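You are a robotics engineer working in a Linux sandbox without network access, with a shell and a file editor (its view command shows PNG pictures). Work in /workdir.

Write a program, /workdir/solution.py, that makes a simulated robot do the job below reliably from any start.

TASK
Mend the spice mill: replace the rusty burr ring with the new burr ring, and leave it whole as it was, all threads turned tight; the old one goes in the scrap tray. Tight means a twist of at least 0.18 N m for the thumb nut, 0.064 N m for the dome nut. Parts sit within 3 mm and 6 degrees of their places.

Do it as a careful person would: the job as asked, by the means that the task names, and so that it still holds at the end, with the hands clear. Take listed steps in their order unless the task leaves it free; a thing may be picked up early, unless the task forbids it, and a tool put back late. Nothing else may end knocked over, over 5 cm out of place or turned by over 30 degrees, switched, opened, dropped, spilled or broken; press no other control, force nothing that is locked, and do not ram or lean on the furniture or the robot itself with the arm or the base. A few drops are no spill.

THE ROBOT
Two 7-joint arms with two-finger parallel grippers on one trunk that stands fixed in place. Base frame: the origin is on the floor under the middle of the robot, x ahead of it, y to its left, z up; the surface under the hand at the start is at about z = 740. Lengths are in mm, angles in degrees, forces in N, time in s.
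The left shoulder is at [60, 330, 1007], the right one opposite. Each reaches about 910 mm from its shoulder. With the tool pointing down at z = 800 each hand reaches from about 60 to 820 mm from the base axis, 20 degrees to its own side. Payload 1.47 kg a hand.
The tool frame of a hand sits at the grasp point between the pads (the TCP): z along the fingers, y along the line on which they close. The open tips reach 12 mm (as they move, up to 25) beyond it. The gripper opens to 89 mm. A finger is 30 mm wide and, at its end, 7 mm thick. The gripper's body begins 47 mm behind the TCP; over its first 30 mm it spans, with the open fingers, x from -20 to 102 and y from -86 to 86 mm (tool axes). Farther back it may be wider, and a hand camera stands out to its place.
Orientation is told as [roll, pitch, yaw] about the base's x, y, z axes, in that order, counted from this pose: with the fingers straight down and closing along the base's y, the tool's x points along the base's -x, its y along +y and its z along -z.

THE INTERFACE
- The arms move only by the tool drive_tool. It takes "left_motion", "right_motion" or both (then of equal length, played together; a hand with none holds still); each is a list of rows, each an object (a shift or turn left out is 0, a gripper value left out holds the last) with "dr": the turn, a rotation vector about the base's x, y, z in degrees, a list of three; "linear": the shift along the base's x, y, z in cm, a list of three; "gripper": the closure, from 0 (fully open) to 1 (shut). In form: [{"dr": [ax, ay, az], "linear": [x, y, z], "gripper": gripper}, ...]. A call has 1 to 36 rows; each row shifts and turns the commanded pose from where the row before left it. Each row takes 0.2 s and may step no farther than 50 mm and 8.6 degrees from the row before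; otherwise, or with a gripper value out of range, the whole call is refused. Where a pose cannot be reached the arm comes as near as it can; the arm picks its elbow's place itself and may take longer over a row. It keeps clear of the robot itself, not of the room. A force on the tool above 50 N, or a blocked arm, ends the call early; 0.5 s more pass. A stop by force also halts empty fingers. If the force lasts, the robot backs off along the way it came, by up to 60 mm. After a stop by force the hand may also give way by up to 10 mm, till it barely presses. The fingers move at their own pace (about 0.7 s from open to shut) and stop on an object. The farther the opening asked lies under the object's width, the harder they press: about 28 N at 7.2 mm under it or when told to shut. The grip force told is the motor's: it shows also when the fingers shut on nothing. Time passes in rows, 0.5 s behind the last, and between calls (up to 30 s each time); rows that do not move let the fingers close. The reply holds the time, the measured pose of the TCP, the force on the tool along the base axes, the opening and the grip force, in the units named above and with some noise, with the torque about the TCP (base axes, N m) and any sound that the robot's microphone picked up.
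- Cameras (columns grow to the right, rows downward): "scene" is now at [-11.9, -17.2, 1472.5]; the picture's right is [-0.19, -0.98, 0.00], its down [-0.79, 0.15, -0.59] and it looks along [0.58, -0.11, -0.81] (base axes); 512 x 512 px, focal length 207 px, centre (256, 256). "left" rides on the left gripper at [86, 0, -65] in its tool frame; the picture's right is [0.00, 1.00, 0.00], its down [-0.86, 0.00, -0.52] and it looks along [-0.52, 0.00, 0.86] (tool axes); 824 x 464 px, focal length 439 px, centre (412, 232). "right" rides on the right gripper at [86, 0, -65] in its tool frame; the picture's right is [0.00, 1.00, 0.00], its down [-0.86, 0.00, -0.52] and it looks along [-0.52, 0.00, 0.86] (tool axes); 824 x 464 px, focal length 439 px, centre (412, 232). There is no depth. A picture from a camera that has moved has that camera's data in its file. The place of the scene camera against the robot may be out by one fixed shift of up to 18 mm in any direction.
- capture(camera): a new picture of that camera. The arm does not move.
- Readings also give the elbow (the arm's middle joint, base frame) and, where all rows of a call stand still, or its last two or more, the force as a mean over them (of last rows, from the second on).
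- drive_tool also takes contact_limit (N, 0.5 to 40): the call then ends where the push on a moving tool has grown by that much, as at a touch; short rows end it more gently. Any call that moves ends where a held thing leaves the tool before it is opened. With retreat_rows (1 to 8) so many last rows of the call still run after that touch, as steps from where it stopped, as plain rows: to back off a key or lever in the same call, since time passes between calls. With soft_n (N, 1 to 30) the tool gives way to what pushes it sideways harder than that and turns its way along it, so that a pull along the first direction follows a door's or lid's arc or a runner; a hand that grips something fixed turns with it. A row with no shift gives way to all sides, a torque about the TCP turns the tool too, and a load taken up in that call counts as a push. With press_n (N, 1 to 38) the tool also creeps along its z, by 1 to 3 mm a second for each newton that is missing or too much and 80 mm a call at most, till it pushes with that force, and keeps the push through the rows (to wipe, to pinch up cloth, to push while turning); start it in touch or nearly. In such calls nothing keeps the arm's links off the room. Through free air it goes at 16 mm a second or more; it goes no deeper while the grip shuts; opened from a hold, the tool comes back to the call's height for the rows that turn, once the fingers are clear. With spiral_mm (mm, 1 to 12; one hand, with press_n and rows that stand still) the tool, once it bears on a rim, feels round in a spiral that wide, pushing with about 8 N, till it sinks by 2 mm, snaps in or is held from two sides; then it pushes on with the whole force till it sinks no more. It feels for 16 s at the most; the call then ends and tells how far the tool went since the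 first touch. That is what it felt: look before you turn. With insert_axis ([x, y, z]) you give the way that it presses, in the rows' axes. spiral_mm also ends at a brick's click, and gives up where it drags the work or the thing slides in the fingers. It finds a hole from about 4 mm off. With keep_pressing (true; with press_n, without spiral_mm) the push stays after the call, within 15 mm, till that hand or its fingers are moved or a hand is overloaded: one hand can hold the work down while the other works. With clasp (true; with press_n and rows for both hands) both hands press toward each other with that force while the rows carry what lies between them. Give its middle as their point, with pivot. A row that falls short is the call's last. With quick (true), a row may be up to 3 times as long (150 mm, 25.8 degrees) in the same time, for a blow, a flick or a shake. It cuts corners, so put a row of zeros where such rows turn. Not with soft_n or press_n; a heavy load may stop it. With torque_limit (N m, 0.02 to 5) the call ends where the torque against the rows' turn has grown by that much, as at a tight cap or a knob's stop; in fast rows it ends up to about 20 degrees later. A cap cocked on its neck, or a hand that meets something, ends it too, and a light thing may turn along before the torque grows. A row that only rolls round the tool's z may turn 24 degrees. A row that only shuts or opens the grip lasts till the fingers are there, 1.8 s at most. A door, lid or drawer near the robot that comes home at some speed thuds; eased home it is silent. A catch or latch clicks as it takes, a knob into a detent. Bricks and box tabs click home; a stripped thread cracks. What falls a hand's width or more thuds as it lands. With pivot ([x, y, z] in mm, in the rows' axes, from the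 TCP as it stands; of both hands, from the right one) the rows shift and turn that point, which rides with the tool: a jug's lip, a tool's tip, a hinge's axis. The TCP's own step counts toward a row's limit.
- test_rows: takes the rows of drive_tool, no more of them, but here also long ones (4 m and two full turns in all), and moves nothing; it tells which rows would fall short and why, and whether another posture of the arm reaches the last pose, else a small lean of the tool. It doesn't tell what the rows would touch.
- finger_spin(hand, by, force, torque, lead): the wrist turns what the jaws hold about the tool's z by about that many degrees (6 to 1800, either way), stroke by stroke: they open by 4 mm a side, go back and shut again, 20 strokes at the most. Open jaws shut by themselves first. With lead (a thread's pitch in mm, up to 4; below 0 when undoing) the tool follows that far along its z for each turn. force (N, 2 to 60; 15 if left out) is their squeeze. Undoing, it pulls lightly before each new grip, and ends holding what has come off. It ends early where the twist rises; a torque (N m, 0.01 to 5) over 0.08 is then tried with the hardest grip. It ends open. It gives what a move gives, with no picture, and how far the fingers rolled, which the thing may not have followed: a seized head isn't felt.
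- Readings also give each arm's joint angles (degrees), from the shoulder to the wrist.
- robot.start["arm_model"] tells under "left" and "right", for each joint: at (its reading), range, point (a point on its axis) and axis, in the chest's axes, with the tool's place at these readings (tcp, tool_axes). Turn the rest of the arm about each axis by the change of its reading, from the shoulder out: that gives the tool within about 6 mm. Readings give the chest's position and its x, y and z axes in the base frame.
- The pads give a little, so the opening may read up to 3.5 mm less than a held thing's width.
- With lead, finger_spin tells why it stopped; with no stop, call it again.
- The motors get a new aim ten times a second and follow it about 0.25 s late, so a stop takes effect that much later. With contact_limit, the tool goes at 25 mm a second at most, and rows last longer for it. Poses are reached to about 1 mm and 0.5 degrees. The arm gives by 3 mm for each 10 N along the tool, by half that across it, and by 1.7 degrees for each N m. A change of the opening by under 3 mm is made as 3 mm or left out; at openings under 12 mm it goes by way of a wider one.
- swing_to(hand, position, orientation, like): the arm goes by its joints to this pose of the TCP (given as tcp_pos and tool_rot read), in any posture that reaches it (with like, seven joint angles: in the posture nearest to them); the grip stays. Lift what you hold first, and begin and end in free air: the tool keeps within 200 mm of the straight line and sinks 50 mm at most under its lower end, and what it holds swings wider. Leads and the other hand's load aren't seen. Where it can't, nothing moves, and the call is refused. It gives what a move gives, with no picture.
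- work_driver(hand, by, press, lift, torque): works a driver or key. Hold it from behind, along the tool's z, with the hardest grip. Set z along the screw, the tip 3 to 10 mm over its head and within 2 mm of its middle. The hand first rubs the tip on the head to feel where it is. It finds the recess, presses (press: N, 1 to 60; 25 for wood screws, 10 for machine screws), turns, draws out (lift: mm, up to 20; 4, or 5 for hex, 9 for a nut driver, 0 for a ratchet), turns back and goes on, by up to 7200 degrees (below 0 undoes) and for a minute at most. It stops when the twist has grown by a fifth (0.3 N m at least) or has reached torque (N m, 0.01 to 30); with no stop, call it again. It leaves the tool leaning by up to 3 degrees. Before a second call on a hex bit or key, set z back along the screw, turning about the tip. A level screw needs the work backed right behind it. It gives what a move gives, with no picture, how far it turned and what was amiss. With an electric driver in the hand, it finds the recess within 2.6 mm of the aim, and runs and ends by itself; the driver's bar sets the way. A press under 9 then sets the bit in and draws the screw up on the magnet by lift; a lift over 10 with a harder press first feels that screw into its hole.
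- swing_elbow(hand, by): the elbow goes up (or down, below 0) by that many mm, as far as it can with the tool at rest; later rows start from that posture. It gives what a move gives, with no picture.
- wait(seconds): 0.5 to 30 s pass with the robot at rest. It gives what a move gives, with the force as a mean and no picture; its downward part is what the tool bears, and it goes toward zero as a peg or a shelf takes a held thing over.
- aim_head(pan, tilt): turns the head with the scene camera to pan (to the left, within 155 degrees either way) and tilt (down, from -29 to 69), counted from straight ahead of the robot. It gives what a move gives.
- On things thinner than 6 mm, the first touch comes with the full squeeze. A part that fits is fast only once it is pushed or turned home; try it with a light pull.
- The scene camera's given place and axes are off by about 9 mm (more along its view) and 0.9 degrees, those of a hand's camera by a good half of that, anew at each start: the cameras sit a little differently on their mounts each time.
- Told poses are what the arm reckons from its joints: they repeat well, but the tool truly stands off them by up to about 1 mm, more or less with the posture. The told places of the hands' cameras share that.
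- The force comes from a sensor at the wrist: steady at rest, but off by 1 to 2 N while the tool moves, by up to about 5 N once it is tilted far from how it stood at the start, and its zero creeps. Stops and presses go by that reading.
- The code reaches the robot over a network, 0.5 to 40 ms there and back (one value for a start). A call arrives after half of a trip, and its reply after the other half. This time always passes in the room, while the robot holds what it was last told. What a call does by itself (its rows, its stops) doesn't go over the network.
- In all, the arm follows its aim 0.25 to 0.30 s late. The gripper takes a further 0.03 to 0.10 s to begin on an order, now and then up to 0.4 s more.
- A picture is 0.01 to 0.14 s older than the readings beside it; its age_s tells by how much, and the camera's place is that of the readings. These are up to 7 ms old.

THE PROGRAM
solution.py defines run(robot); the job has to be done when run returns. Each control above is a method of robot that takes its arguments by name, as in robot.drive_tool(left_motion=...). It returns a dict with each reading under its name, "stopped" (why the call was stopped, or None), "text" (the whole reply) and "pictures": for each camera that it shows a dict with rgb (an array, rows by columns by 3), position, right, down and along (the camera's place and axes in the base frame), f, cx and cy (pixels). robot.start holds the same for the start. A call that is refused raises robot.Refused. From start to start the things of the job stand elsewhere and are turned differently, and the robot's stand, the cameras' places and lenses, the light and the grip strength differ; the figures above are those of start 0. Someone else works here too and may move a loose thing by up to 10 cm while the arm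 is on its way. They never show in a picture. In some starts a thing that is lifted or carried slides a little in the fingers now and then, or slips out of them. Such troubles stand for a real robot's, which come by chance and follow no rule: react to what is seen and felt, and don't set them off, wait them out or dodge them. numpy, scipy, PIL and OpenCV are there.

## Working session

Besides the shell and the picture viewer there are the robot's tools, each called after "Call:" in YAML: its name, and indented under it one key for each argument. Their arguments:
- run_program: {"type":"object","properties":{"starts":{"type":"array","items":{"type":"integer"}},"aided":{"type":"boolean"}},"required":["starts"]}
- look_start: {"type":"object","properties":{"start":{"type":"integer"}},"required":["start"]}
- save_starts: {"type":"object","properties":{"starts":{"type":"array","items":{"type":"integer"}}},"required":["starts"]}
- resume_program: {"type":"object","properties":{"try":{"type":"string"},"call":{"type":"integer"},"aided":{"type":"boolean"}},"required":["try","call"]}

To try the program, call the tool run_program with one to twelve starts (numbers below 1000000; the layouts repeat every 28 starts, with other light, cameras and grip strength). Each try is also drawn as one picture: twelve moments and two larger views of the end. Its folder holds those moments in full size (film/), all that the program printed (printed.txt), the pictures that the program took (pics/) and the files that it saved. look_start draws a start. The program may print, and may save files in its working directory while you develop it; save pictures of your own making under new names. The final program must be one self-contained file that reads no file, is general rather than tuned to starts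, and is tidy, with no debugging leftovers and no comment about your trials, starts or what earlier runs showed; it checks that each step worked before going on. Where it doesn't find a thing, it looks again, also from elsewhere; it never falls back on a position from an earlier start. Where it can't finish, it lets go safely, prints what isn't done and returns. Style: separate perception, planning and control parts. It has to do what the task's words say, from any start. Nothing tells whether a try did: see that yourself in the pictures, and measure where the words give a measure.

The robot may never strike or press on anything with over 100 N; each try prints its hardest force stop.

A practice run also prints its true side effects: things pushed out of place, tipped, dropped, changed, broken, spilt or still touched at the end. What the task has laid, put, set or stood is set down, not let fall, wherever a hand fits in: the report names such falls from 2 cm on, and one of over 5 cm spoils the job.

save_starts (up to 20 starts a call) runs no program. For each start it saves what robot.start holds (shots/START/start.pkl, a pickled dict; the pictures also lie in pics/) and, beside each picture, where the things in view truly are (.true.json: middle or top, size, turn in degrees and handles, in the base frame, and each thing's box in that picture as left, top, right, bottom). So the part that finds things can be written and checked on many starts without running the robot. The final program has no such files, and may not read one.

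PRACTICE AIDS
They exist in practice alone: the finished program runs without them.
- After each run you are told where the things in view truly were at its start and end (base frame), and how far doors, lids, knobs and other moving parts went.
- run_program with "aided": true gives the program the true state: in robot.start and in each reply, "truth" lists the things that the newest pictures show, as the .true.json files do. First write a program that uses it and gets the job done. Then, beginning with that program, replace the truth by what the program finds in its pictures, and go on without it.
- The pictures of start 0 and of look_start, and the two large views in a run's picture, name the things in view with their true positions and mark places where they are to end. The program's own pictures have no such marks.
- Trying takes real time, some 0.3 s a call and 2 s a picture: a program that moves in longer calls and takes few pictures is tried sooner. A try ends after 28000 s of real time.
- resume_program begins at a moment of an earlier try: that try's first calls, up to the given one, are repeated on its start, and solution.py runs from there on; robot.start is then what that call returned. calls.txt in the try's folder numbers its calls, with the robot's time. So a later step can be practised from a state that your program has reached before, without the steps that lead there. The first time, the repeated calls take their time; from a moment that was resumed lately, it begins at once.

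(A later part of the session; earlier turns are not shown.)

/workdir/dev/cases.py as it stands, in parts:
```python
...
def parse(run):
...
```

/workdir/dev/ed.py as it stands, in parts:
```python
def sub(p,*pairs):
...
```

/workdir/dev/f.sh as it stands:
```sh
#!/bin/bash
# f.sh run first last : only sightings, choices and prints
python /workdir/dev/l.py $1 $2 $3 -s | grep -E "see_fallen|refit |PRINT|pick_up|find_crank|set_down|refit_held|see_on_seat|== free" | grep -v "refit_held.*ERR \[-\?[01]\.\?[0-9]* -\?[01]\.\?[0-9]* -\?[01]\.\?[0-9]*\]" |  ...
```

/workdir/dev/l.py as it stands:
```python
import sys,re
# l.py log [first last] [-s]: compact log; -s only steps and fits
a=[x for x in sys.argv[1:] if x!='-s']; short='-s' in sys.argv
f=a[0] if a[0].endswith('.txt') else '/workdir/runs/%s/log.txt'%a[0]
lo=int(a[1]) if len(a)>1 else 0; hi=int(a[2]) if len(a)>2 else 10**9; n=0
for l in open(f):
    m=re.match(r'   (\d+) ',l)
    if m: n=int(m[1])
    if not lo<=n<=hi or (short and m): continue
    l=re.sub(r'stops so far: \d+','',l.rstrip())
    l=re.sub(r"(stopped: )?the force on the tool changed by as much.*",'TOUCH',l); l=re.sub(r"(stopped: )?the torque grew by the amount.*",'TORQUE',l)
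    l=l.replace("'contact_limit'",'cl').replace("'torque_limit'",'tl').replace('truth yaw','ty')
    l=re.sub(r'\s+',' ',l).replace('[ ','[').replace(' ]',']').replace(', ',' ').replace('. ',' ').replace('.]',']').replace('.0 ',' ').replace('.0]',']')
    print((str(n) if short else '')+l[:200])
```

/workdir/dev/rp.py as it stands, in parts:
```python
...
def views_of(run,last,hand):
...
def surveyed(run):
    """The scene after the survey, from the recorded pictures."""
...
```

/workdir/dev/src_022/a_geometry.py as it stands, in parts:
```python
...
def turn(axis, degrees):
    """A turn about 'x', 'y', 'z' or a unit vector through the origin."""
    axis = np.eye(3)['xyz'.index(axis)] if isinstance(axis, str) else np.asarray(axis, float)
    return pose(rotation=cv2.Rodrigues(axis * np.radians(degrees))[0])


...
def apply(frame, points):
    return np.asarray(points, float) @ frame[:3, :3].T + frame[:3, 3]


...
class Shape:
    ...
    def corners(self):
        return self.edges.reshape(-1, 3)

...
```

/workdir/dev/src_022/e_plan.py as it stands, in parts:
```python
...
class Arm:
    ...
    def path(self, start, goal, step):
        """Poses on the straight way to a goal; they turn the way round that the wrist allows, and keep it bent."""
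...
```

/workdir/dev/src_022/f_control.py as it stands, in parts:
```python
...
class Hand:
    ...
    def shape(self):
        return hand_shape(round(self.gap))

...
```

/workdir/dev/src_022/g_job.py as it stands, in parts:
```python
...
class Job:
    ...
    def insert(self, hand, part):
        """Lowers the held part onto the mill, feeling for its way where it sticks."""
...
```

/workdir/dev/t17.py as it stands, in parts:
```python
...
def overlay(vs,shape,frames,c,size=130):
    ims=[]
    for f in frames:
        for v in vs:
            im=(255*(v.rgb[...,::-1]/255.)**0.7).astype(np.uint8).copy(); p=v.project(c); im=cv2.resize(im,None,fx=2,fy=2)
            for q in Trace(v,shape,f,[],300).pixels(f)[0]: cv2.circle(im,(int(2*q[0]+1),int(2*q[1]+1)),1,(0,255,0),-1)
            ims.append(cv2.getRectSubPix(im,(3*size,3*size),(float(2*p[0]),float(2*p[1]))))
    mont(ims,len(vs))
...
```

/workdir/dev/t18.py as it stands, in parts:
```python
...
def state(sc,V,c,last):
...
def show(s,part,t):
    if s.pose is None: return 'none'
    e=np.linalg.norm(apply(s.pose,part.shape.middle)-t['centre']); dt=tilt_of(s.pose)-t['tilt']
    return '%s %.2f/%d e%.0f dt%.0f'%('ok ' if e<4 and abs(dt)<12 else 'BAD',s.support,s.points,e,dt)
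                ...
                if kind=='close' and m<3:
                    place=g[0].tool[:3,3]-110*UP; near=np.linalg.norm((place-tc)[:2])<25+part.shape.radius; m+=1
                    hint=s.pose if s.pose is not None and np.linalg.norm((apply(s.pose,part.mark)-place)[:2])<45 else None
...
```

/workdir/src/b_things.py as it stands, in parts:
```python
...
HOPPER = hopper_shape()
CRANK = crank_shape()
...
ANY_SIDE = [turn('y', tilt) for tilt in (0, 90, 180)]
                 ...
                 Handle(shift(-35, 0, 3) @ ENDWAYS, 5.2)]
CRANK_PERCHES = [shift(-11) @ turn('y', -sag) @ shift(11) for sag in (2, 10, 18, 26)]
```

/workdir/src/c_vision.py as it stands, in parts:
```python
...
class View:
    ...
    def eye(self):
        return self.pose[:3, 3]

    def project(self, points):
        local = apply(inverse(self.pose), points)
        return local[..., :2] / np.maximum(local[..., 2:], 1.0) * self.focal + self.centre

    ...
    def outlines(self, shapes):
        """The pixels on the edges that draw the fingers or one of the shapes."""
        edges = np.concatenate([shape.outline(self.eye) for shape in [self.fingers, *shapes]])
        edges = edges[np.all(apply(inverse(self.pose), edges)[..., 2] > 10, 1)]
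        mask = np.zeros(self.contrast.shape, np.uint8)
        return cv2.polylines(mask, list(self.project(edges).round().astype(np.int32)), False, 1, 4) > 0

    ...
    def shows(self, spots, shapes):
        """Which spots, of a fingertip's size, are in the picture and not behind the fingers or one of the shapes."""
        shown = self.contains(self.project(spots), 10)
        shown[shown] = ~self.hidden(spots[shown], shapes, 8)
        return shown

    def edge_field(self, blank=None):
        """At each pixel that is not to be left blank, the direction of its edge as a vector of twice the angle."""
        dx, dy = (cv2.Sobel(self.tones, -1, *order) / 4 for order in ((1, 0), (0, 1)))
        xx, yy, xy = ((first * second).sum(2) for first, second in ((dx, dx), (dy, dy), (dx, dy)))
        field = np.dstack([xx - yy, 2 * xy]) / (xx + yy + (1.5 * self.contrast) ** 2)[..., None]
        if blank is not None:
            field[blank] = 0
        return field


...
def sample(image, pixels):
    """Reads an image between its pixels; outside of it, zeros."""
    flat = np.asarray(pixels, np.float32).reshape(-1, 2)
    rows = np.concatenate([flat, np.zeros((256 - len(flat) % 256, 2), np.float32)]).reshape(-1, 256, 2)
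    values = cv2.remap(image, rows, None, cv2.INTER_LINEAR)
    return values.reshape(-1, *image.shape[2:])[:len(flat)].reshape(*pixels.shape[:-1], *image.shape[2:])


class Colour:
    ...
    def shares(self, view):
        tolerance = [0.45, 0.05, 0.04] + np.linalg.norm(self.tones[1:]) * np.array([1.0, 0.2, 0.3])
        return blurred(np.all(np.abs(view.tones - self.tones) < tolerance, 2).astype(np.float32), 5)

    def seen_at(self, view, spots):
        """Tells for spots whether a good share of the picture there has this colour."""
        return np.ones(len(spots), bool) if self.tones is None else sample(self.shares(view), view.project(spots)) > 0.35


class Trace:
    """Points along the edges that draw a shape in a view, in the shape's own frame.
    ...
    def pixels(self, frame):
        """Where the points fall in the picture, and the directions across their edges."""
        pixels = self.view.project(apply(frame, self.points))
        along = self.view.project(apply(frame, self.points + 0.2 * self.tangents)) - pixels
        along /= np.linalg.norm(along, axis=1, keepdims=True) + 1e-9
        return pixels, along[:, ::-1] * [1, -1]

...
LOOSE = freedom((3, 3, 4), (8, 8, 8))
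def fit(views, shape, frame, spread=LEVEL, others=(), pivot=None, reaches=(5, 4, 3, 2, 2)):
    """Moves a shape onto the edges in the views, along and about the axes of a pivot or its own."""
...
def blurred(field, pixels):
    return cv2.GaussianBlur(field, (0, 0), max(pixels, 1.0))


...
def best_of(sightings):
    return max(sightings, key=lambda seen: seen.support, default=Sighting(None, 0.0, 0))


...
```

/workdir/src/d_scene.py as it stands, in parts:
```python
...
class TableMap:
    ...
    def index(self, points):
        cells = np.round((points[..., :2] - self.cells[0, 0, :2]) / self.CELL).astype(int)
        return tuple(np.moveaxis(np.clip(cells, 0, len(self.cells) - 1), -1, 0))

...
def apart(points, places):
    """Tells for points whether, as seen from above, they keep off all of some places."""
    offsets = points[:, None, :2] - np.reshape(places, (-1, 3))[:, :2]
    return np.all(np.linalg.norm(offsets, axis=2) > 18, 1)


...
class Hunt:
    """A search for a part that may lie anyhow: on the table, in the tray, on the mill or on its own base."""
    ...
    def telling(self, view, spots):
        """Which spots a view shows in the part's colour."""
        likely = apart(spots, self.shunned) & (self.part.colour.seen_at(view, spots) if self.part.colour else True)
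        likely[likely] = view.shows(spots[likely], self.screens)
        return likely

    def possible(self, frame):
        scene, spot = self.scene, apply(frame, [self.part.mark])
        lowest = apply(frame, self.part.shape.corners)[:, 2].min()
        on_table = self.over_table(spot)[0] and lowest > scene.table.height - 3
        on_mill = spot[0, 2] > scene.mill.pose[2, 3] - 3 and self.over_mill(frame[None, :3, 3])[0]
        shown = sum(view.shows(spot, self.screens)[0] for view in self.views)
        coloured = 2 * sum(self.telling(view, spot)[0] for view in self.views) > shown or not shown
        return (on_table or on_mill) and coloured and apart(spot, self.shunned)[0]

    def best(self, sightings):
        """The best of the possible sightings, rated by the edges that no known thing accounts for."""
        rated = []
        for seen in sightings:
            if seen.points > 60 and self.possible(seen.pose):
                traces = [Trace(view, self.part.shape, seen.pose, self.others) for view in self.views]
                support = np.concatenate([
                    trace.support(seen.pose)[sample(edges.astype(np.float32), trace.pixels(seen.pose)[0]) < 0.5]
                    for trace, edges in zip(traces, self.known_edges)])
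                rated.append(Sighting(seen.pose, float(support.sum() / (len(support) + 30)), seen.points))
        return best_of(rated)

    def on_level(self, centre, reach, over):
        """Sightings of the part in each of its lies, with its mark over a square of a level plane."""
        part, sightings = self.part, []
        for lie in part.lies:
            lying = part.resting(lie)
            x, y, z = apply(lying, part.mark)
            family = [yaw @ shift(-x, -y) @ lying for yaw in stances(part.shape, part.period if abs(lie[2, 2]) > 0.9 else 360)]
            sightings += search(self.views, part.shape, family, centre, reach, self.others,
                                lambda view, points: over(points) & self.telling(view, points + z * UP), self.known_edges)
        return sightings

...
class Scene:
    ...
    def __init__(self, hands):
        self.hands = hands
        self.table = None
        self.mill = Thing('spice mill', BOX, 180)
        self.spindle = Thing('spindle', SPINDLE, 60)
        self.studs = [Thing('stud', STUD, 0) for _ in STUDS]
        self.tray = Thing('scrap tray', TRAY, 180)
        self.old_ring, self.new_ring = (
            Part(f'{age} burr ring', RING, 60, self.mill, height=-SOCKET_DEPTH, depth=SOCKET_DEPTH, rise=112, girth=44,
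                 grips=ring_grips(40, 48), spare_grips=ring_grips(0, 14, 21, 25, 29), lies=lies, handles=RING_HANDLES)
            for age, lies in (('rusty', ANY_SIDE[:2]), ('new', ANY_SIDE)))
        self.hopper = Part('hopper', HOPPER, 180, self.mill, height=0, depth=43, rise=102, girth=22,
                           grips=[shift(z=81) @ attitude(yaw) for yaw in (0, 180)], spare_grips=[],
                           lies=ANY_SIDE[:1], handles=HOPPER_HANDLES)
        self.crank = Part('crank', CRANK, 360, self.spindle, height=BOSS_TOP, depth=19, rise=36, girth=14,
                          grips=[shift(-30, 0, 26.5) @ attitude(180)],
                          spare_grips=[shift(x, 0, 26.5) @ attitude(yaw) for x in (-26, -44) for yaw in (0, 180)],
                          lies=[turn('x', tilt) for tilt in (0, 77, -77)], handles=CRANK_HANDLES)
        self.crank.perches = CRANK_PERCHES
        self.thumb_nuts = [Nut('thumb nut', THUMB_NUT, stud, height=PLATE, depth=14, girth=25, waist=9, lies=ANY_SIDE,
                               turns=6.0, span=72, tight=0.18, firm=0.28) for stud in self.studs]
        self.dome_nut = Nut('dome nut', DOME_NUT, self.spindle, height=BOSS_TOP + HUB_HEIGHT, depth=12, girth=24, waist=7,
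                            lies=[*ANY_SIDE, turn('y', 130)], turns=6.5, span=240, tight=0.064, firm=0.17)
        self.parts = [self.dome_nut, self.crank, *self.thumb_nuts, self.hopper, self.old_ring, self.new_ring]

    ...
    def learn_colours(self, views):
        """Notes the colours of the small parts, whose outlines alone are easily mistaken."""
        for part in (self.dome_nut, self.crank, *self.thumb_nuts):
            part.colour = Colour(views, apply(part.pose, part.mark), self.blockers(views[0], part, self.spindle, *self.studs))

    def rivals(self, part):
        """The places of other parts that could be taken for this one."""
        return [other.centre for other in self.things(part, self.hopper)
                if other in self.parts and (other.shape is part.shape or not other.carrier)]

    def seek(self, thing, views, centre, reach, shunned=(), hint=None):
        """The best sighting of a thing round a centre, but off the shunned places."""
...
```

```bash
cd /workdir/dev && cat > t19.py <<'E'
# t19.py RUN start : details of the close stage
from t18 import *
from t17 import overlay
run=sys.argv[1]; job=surveyed(run); sc=job.scene; sc.learn_colours(job.V[1:6]); c=[c for c in parse(run) if c['start']==int(sys.argv[2])][0]
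V=views_of(run,max(n for _,g in c['groups'] for n in g),job.hands[0]); N_={v.n:v for v in V}
gs=[(kind,[N_[n] for n in g]) for kind,g in c['groups'] if g]
part,t=state(sc,V,c,max(v.n for _,g in gs for v in g)); part.lost=part.fallen=True; print(t, [v.tool[:3,3] for v in gs[1][1]])
s=sc.seek(part,gs[0][1],gs[0][1][0].tool[:3,3],350); print(show(s,part,t))
g=gs[1][1]; H=Hunt(sc,part,g,sc.rivals(part)); f=fit(g,part.shape,s.pose,LOOSE,H.others); print('hint',show(f,part,t),show(H.best([f]),part,t),H.possible(f.pose))
spot=apply(f.pose,[part.mark]); print([(v.shows(spot,H.screens)[0],H.telling(v,spot)[0],sample(v.tones,v.project(spot))[0].round(2).tolist()) for v in g],part.colour and part.colour.tones.round(2).tolist())
r=sc.seek(part,g,apply(s.pose,part.mark),25,hint=s.pose); print(show(r,part,t))
overlay(g,part.shape,[f.pose]+([r.pose] if r.pose is not None else []),np.array(t['centre']))
E
python t19.py 022_start233 276; python t19.py 021_start203 103; python t19.py 022_start230 127
```

```text
{'name': 'thumb nut', 'centre': [457.0, -71.0, 747.0], 'size': [26.0, 26.0, 14.0], 'yaw': 124.0, 'tilt': 0, 'foot_top_z': [740.0, 754.0]} [array([457.1, -70.9, 858.1]), array([456.7, -71.6, 878.6]), array([456.9, -71.4, 858.8])]
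ok  0.63/172 e0 dt0
hint ok  0.74/364 e0 dt2 none False
[(np.True_, np.False_, [3.259999990463257, 0.30000001192092896, 0.38999998569488525]), (np.True_, np.True_, [3.1600000858306885, 0.20999999344348907, 0.30000001192092896]), (np.True_, np.False_, [3.3299999237060547, 0.27000001072883606, 0.3400000035762787])] [4.050000190734863, 0.23000000417232513, 0.3799999952316284]
BAD 0.29/341 e12 dt90
{'name': 'crank handle', 'centre': [587.0, -193.0, 754.0], 'size': [102.0, 24.0, 40.0], 'yaw': 161.0, 'tilt': 77, 'foot_top_z': [735.0, 772.0]} [array([ 637.8,  -30.7, 1022.2]), array([ 638.2,  -30.7, 1022.3]), array([ 637.7,  -30.3, 1021.6])]
ok  0.64/403 e4 dt11
hint BAD 0.66/428 e4 dt3 BAD 0.63/428 e4 dt3 True
[(np.False_, np.False_, [0.0, 0.0, 0.0]), (np.True_, np.True_, [4.659999847412109, 0.30000001192092896, 0.25]), (np.True_, np.True_, [4.539999961853027, 0.30000001192092896, 0.25999999046325684])] [4.309999942779541, 0.25999999046325684, 0.2199999988079071]
BAD 0.65/427 e5 dt1
{'name': 'dome nut', 'centre': [501.0, 149.0, 751.0], 'size': [24.0, 24.0, 20.0], 'yaw': 16.0, 'tilt': 127, 'foot_top_z': [732.0, 770.0]} [array([500.8, 147.1, 859.8]), array([500.5, 147.2, 859.5]), array([500.6, 147.4, 859.9])]
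ok  0.63/137 e1 dt-1
hint ok  0.76/316 e1 dt-1 none False
[(np.True_, np.False_, [3.25, 0.14000000059604645, 0.09000000357627869]), (np.True_, np.True_, [3.359999895095825, 0.10000000149011612, 0.07999999821186066]), (np.True_, np.False_, [4.179999828338623, -0.009999999776482582, -0.029999999329447746])] [3.869999885559082, 0.07999999821186066, 0.05000000074505806]
BAD 0.49/226 e2 dt-107
```

View /workdir/dev/v.png

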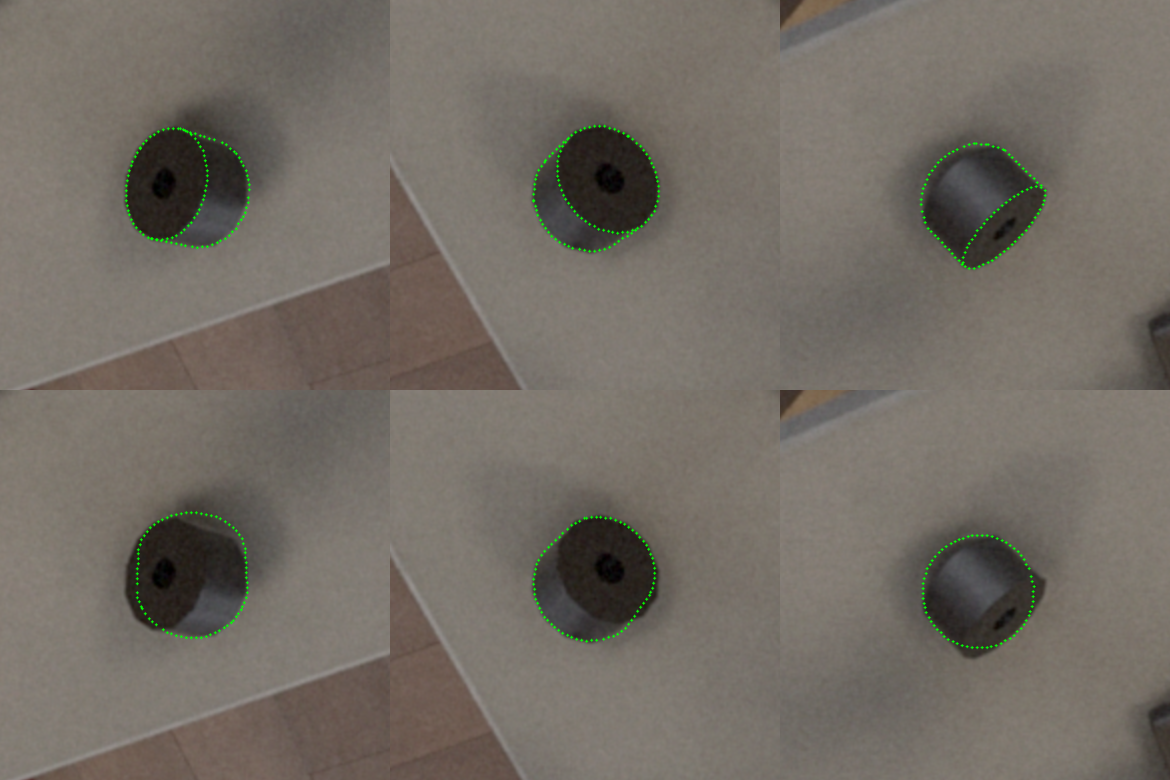

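```bash
cd /workdir && cat > /tmp/e3.py <<'E'
import sys; sys.path.insert(0,'/workdir/dev')
from ed import sub
sub('src/c_vision.py',
('''        tolerance = [0.45, 0.05, 0.04] + np.linalg.norm(self.tones[1:]) * np.array([1.0, 0.2, 0.3])
        return blurred(np.all(np.abs(view.tones - self.tones) < tolerance, 2).astype(np.float32), 5)
''','''        tolerance = [0.6, 0.06, 0.045] + np.linalg.norm(self.tones[1:]) * np.array([1.0, 0.2, 0.3])
        return blurred(np.all(np.abs(view.tones - self.tones + [0.15, 0, 0]) < tolerance, 2).astype(np.float32), 8)
'''),
("view.project(spots)) > 0.35","view.project(spots)) > 0.3"))
sub('src/d_scene.py',
('''        shown = sum(view.shows(spot, self.screens)[0] for view in self.views)
        coloured = 2 * sum(self.telling(view, spot)[0] for view in self.views) > shown or not shown
        return (on_table or on_mill) and coloured and apart(spot, self.shunned)[0]
''','''        return (on_table or on_mill) and apart(spot, self.shunned)[0]
'''))
E
python /tmp/e3.py; cd dev; sed -i "s/place=g\[0\].tool\[:3,3\]-110\*UP;/place=min((v.tool[:3,3] for v in g),key=lambda p:p[2])-110*UP;/" t18.py; (OMP_NUM_THREADS=1 timeout 575 python t18.py 0/2 > /tmp/a.txt 2>&1 & OMP_NUM_THREADS=1 timeout 575 python t18.py 1/2 > /tmp/b.txt 2>&1; wait); cat /tmp/a.txt /tmp/b.txt | grep -E "BAD|none|decoy|0\.4"; cat /tmp/a.txt /tmp/b.txt | wc -l
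```

```text
201 420 thumb tilt 0 | far ok  0.51/68 e1 dt0 4s | decoy BAD 0.33/141 e198 dt91
226 309 rusty tilt 14 | far ok  0.74/529 e1 dt1 11s | decoy none | decoy BAD 0.20/891 e373 dt76 | close ok  0.76/981 e1 dt0
226 458 thumb tilt 180 | far ok  0.59/243 e0 dt0 5s | close ok  0.60/545 e0 dt0 | decoy none | decoy none
226 614 thumb tilt 90 | far ok  0.64/169 e1 dt-1 5s | decoy BAD 0.35/329 e40 dt12
230 279 crank tilt 25 | far ok  0.62/804 e1 dt0 7s | decoy none | decoy none
239 113 crank tilt 77 | far BAD 0.67/352 e4 dt18 5s
244 107 crank tilt 77 | far BAD 0.50/387 e54 dt0 5s | decoy none | close BAD 0.45/782 e85 dt-6
203 103 crank tilt 77 | far ok  0.64/403 e4 dt11 5s | decoy BAD 0.18/932 e222 dt-71
232 571 thumb tilt 0 | far ok  0.60/179 e2 dt0 5s | decoy BAD 0.20/366 e40 dt90
238 321 rusty tilt 0 | far ok  0.77/499 e1 dt1 11s | decoy none | decoy BAD 0.23/904 e156 dt90 | close ok  0.78/842 e1 dt0
242 544 thumb tilt 180 | far ok  0.46/241 e1 dt0 4s | decoy BAD 0.38/298 e241 dt-100
242 602 thumb tilt 180 | far ok  0.46/238 e1 dt0 4s | decoy BAD 0.40/271 e188 dt-115
46
```

```bash
cd /workdir/dev && cat > t20.py <<'E'
# t20.py RUN start groupindex: all candidates
from t18 import *
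from t17 import overlay
run=sys.argv[1]; job=surveyed(run); sc=job.scene; sc.learn_colours(job.V[1:6]); c=[c for c in parse(run) if c['start']==int(sys.argv[2])][0]
V=views_of(run,max(n for _,g in c['groups'] for n in g),job.hands[0]); N_={v.n:v for v in V}
gs=[(kind,[N_[n] for n in g]) for kind,g in c['groups'] if g]
part,t=state(sc,V,c,max(v.n for _,g in gs for v in g)); part.lost=part.fallen=True; print(t)
g=gs[int(sys.argv[3])][1]; H=Hunt(sc,part,g,sc.rivals(part))
ss=H.on_level(np.array([*g[0].tool[:2,3],sc.table.height]),350,H.over_table); ss.sort(key=lambda s:-s.support)
for s in ss[:60]:
    if s is ss[0] or np.linalg.norm(apply(s.pose,part.shape.middle)-t['centre'])<30: print(show(s,part,t),show(H.best([s]),part,t),apply(s.pose,part.mark),sc.table.strangeness[sc.table.index(apply(s.pose,[part.mark]))])
overlay(g,part.shape,[ss[0].pose],np.array(t['centre']),180)
E
python t20.py 022_start244 107 0
```

```text
{'name': 'crank handle', 'centre': [491.0, -91.0, 754.0], 'size': [102.0, 24.0, 40.0], 'yaw': 161.0, 'tilt': 77, 'foot_top_z': [735.0, 772.0]}
BAD 0.51/387 e54 dt0 BAD 0.50/387 e54 dt0 [502.4 -52.2 756.4] [0.]
BAD 0.44/419 e5 dt0 BAD 0.41/419 e5 dt0 [452.5 -84.1 756.4] [0.]
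BAD 0.44/419 e5 dt0 BAD 0.41/419 e5 dt0 [452.5 -84.1 756.4] [0.]
ok  0.42/423 e3 dt0 ok  0.40/423 e3 dt0 [452.2 -84.3 756.4] [0.]
ok  0.42/423 e3 dt0 ok  0.40/423 e3 dt0 [452.2 -84.3 756.4] [0.]
BAD 0.34/355 e16 dt-77 BAD 0.32/355 e16 dt-77 [454.3 -83.5 765.8] [0.]
BAD 0.34/368 e13 dt-77 BAD 0.32/368 e13 dt-77 [448.6 -87.2 765.8] [0.]
BAD 0.34/365 e15 dt-77 BAD 0.32/365 e15 dt-77 [450.3 -83.9 765.8] [0.]
BAD 0.34/362 e15 dt-77 BAD 0.32/362 e15 dt-77 [450.2 -83.9 765.8] [0.]
BAD 0.34/370 e13 dt-77 BAD 0.31/370 e13 dt-77 [448.1 -87.4 765.8] [0.]
BAD 0.33/369 e16 dt-77 BAD 0.31/369 e16 dt-77 [448.2 -84.5 765.8] [0.]
BAD 0.32/367 e20 dt-77 BAD 0.30/367 e20 dt-77 [446.5 -80.9 765.8] [0.]
BAD 0.32/372 e8 dt-77 BAD 0.29/372 e8 dt-77 [450.5 -83.8 765.8] [0.]
BAD 0.32/363 e12 dt-77 BAD 0.30/363 e12 dt-77 [452.8 -86.5 765.8] [0.]
BAD 0.30/413 e12 dt0 BAD 0.29/413 e12 dt0 [452.6 -72.8 756.4] [0.]
BAD 0.29/359 e18 dt-77 BAD 0.27/359 e18 dt-77 [452.1 -80.3 765.8] [0.]
BAD 0.29/362 e18 dt-77 BAD 0.28/362 e18 dt-77 [449.2 -81.2 765.8] [0.]
```

View /workdir/dev/v.png

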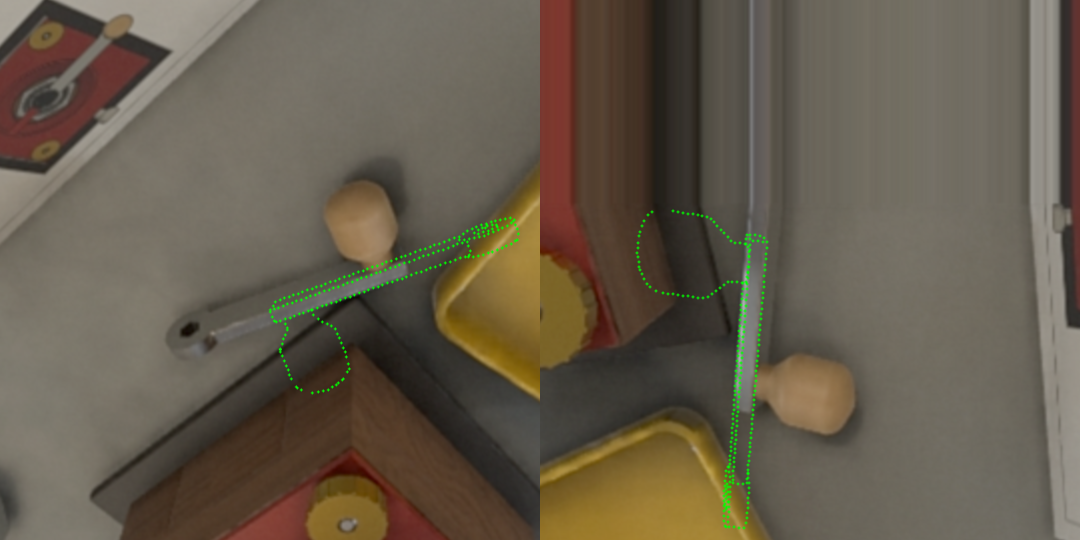

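```bash
cd /workdir/dev && cat > /tmp/h.py <<'E'
from rp import *
from scipy.spatial import ConvexHull
for name,S in (('crank',CRANK),('hopper',HOPPER)):
    P=np.unique(S.corners.round(3),axis=0); h=ConvexHull(P); A=collections.Counter()
    for s,e in zip(h.simplices,h.equations): A[tuple(e[:3].round(3))]+=np.linalg.norm(np.cross(P[s[1]]-P[s[0]],P[s[2]]-P[s[0]]))/2
    for n,a in A.most_common(12): print(name,np.array(n)*100,round(a),'tilt %.1f'%np.degrees(np.arccos(-n[2])),'pitch %.1f'%np.degrees(np.arcsin(n[0])))
E
cp /tmp/h.py h.py; python h.py
```

```text
crank [  1.2 100.    0. ] 844 tilt 90.0 pitch 0.7
crank [   1.2 -100.     0. ] 844 tilt 90.0 pitch 0.7
crank [ -4.6 -96.7 -25.1] 813 tilt 75.5 pitch -2.6
crank [ -4.6  96.7 -25.1] 813 tilt 75.5 pitch -2.6
crank [  -0.8    0.  -100. ] 539 tilt 0.0 pitch -0.5
crank [   0.    0. -100.] 376 tilt 0.0 pitch 0.0
crank [34.9 14.5 92.6] 189 tilt 157.8 pitch 20.4
crank [ 34.9 -14.5  92.6] 189 tilt 157.8 pitch 20.4
crank [31.6 41.1 85.5] 156 tilt 148.8 pitch 18.4
crank [ 31.6 -41.1  85.5] 156 tilt 148.8 pitch 18.4
crank [35.4  4.7 93.4] 130 tilt 159.1 pitch 20.7
crank [35.4 -4.7 93.4] 130 tilt 159.1 pitch 20.7
hopper [  -0.   -0. -100.] 16900 tilt 0.0 pitch -0.0
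hopper [92.1 -0.  39. ] 3670 tilt 113.0 pitch 67.1
hopper [  0.  -92.1  39. ] 3670 tilt 113.0 pitch 0.0
hopper [-0.  92.1 39. ] 3670 tilt 113.0 pitch -0.0
hopper [-92.1  -0.   39. ] 3670 tilt 113.0 pitch -67.1
hopper [100.  -0.  -0.] 520 tilt 90.0 pitch 90.0
hopper [   0. -100.    0.] 520 tilt 90.0 pitch 0.0
hopper [  0. 100.  -0.] 520 tilt 90.0 pitch 0.0
hopper [-100.   -0.   -0.] 520 tilt 90.0 pitch -90.0
hopper [ -0.  -0. 100.] 376 tilt 180.0 pitch -0.0
hopper [-55.5 -47.4  68.4] 241 tilt 133.2 pitch -33.7
hopper [-55.5  47.4  68.4] 241 tilt 133.2 pitch -33.7
```

```bash
cd /workdir && cat > /tmp/e4.py <<'E'
import sys; sys.path.insert(0,'/workdir/dev')
from ed import sub
sub('src/c_vision.py',
('''[0.6, 0.06, 0.045]''','[0.45, 0.05, 0.04]'),(' - self.tones + [0.15, 0, 0])',' - self.tones)'))
sub('src/b_things.py',
('''CRANK_PERCHES =''','''HOPPER_LIES = [np.eye(4), turn('x', 113), turn('y', 113)]
CRANK_LIES = [np.eye(4), turn('y', -2.6) @ turn('x', 76), turn('y', -2.6) @ turn('x', -76)]
CRANK_PERCHES ='''))
sub('src/d_scene.py',
("lies=ANY_SIDE[:1], handles=HOPPER","lies=HOPPER_LIES, handles=HOPPER"),
("lies=[turn('x', tilt) for tilt in (0, 77, -77)]","lies=CRANK_LIES"),
(('''    def best(self, sightings)''','''    def on_level'''),
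'''    def rated(self, seen):
        """A sighting rated by the edges that no known thing accounts for, and by the colour at its mark."""
        traces = [Trace(view, self.part.shape, seen.pose, self.others) for view in self.views]
        support = np.concatenate([trace.support(seen.pose)[sample(edges, trace.pixels(seen.pose)[0]) < 0.5]
                                  for trace, edges in zip(traces, self.known_edges)])
        spot = apply(seen.pose, [self.part.mark])
        odd = np.mean([view.shows(spot, self.screens)[0] and not self.telling(view, spot)[0] for view in self.views])
        return seen._replace(support=float((1 - 0.25 * odd) * support.sum() / (len(support) + 30)))

    def best(self, sightings):
        return best_of(self.rated(seen) for seen in sightings if seen.points > 60 and self.possible(seen.pose))

'''))
sub('src/c_vision.py',
("        return cv2.polylines(mask, list(self.project(edges).round().astype(np.int32)), False, 1, 4) > 0",
 "        return cv2.polylines(mask, list(self.project(edges).round().astype(np.int32)), False, 1, 4)"),
("            field[blank] = 0","            field[blank > 0] = 0"))
E
python /tmp/e4.py; cd dev;  (OMP_NUM_THREADS=1 timeout 575 python t18.py 0/2 > /tmp/a.txt 2>&1 & OMP_NUM_THREADS=1 timeout 575 python t18.py 1/2 > /tmp/b.txt 2>&1; wait); cat /tmp/a.txt /tmp/b.txt | grep -E "BAD|none|decoy|0\.4|dome|crank|hopp|rror"; cat /tmp/a.txt /tmp/b.txt | wc -l
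```

```text
201 420 thumb tilt 0 | far ok  0.51/68 e1 dt0 4s | decoy BAD 0.33/141 e198 dt91
226 309 rusty tilt 14 | far ok  0.74/529 e1 dt1 11s | decoy none | decoy BAD 0.20/891 e373 dt76 | close ok  0.76/981 e1 dt0
226 458 thumb tilt 180 | far ok  0.59/243 e0 dt0 5s | close ok  0.60/545 e0 dt0 | decoy none | decoy none
226 614 thumb tilt 90 | far ok  0.64/169 e1 dt-1 4s | decoy BAD 0.28/302 e59 dt0
230 86 dome  tilt 87 | far ok  0.59/93 e1 dt3 7s | close ok  0.62/187 e1 dt3
230 127 dome  tilt 127 | far ok  0.63/137 e1 dt-1 8s | close ok  0.70/318 e1 dt-1
230 190 dome  tilt 87 | far ok  0.52/111 e2 dt3 10s | close ok  0.61/270 e2 dt-0
230 230 dome  tilt 0 | far ok  0.62/95 e1 dt0 8s | close ok  0.77/227 e1 dt1
230 279 crank tilt 25 | far ok  0.62/804 e1 dt0 6s | decoy none | decoy none
239 113 crank tilt 77 | far BAD 0.67/357 e2 dt18 4s
239 266 crank tilt 0 | far ok  0.68/480 e0 dt0 5s | close ok  0.71/1014 e1 dt0
239 299 crank tilt 0 | far ok  0.72/478 e1 dt0 5s | close ok  0.74/1032 e1 dt0
244 107 crank tilt 77 | far ok  0.65/419 e0 dt-1 6s | decoy none | close ok  0.70/1221 e1 dt0
244 152 crank tilt 0 | far ok  0.74/483 e0 dt0 4s | close ok  0.76/1051 e1 dt0
244 188 crank tilt 0 | far ok  0.74/488 e1 dt0 4s | close ok  0.74/1022 e0 dt0
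244 218 crank tilt 6 | far ok  0.67/470 e0 dt2 6s | close ok  0.76/946 e1 dt0
114 516 hoppe tilt 0 | far ok  0.69/673 e1 dt0 8s | close ok  0.75/1077 e1 dt0
203 103 crank tilt 77 | far ok  0.64/451 e2 dt10 5s | decoy BAD 0.15/932 e222 dt-71
228 738 dome  tilt 0 | far ok  0.64/93 e1 dt0 7s | close ok  0.70/220 e1 dt0
232 571 thumb tilt 0 | far ok  0.60/179 e2 dt0 4s | decoy BAD 0.17/366 e40 dt90
238 321 rusty tilt 0 | far ok  0.77/499 e1 dt1 10s | decoy none | decoy BAD 0.23/904 e156 dt90 | close ok  0.78/842 e1 dt0
242 295 hoppe tilt 0 | far ok  0.71/776 e0 dt0 9s | close ok  0.73/1166 e0 dt0
242 544 thumb tilt 180 | far ok  0.46/241 e1 dt0 4s | decoy BAD 0.38/298 e241 dt-100
242 602 thumb tilt 180 | far ok  0.46/238 e1 dt0 4s | decoy BAD 0.33/250 e188 dt-90
46
```

```bash
cd /workdir/dev && python t19.py 022_start232 571; W=150 ./f.sh 022_start232 560 600;  W=150 ./f.sh 021_start201 400 450
```

```text
{'name': 'thumb nut', 'centre': [687.0, 50.0, 747.0], 'size': [26.0, 26.0, 14.0], 'yaw': 40.0, 'tilt': 0, 'foot_top_z': [740.0, 754.0]} [array([643.2,  25.2, 857.7]), array([642.9,  25. , 857.7]), array([643.3,  24.9, 857.8])]
ok  0.60/179 e2 dt0
hint ok  0.67/432 e2 dt1 ok  0.64/432 e2 dt1 True
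[(np.True_, np.True_, [4.429999828338623, 0.25999999046325684, 0.5299999713897705]), (np.True_, np.True_, [3.259999990463257, 0.23999999463558197, 0.3400000035762787]), (np.True_, np.True_, [3.0999999046325684, 0.18000000715255737, 0.1599999964237213])] [4.230000019073486, 0.27000001072883606, 0.4000000059604645]
ok  0.64/436 e1 dt0
563 * see_on_seat hopper -> seen([654.5 169.7 821.5] yaw -0.2 tilt 0.2 sup 0.71/376) ty 180 tilt 0 0.1s
563== pick_up thumb nut choice(0.6 left [0 0 29] yaw 90 tilt 0)
567 * refit thumb nut -> True ty 84 tilt 0 0.1s
571PRINT  put on the thumb nut: the thumb nut slipped out of the fingers.
578 * SF([643.2 25.9 739] yaw 5.8 tilt 0 sup 0.65/177) ty 68 tilt 0 4.4s
588 * SF([642.8 25.6 739] yaw -1.4 tilt 0 sup 0.66/404) ty 68 tilt 0 3.7s
588== pick_up thumb nut choice(0.6 left [0 0 29] yaw -210 tilt 0)
592 * refit thumb nut -> True ty 68 tilt 0 0.1s
411 * see_on_seat hopper -> seen([604.7 170.2 821.8] yaw -0.1 tilt 0.1 sup 0.72/367) ty 180 tilt 0 0.1s
411== pick_up thumb nut choice(0 left [0 0 29] yaw 90 tilt 0)
416 * refit thumb nut -> True ty 23 tilt 0 0.0s
420PRINT  put on the thumb nut: the thumb nut slipped out of the fingers.
442== pick_up thumb nut choice(0.1 left [0 0 29] yaw 90 tilt 0)
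447 * refit thumb nut -> True ty 22 tilt 0 0.1s
```

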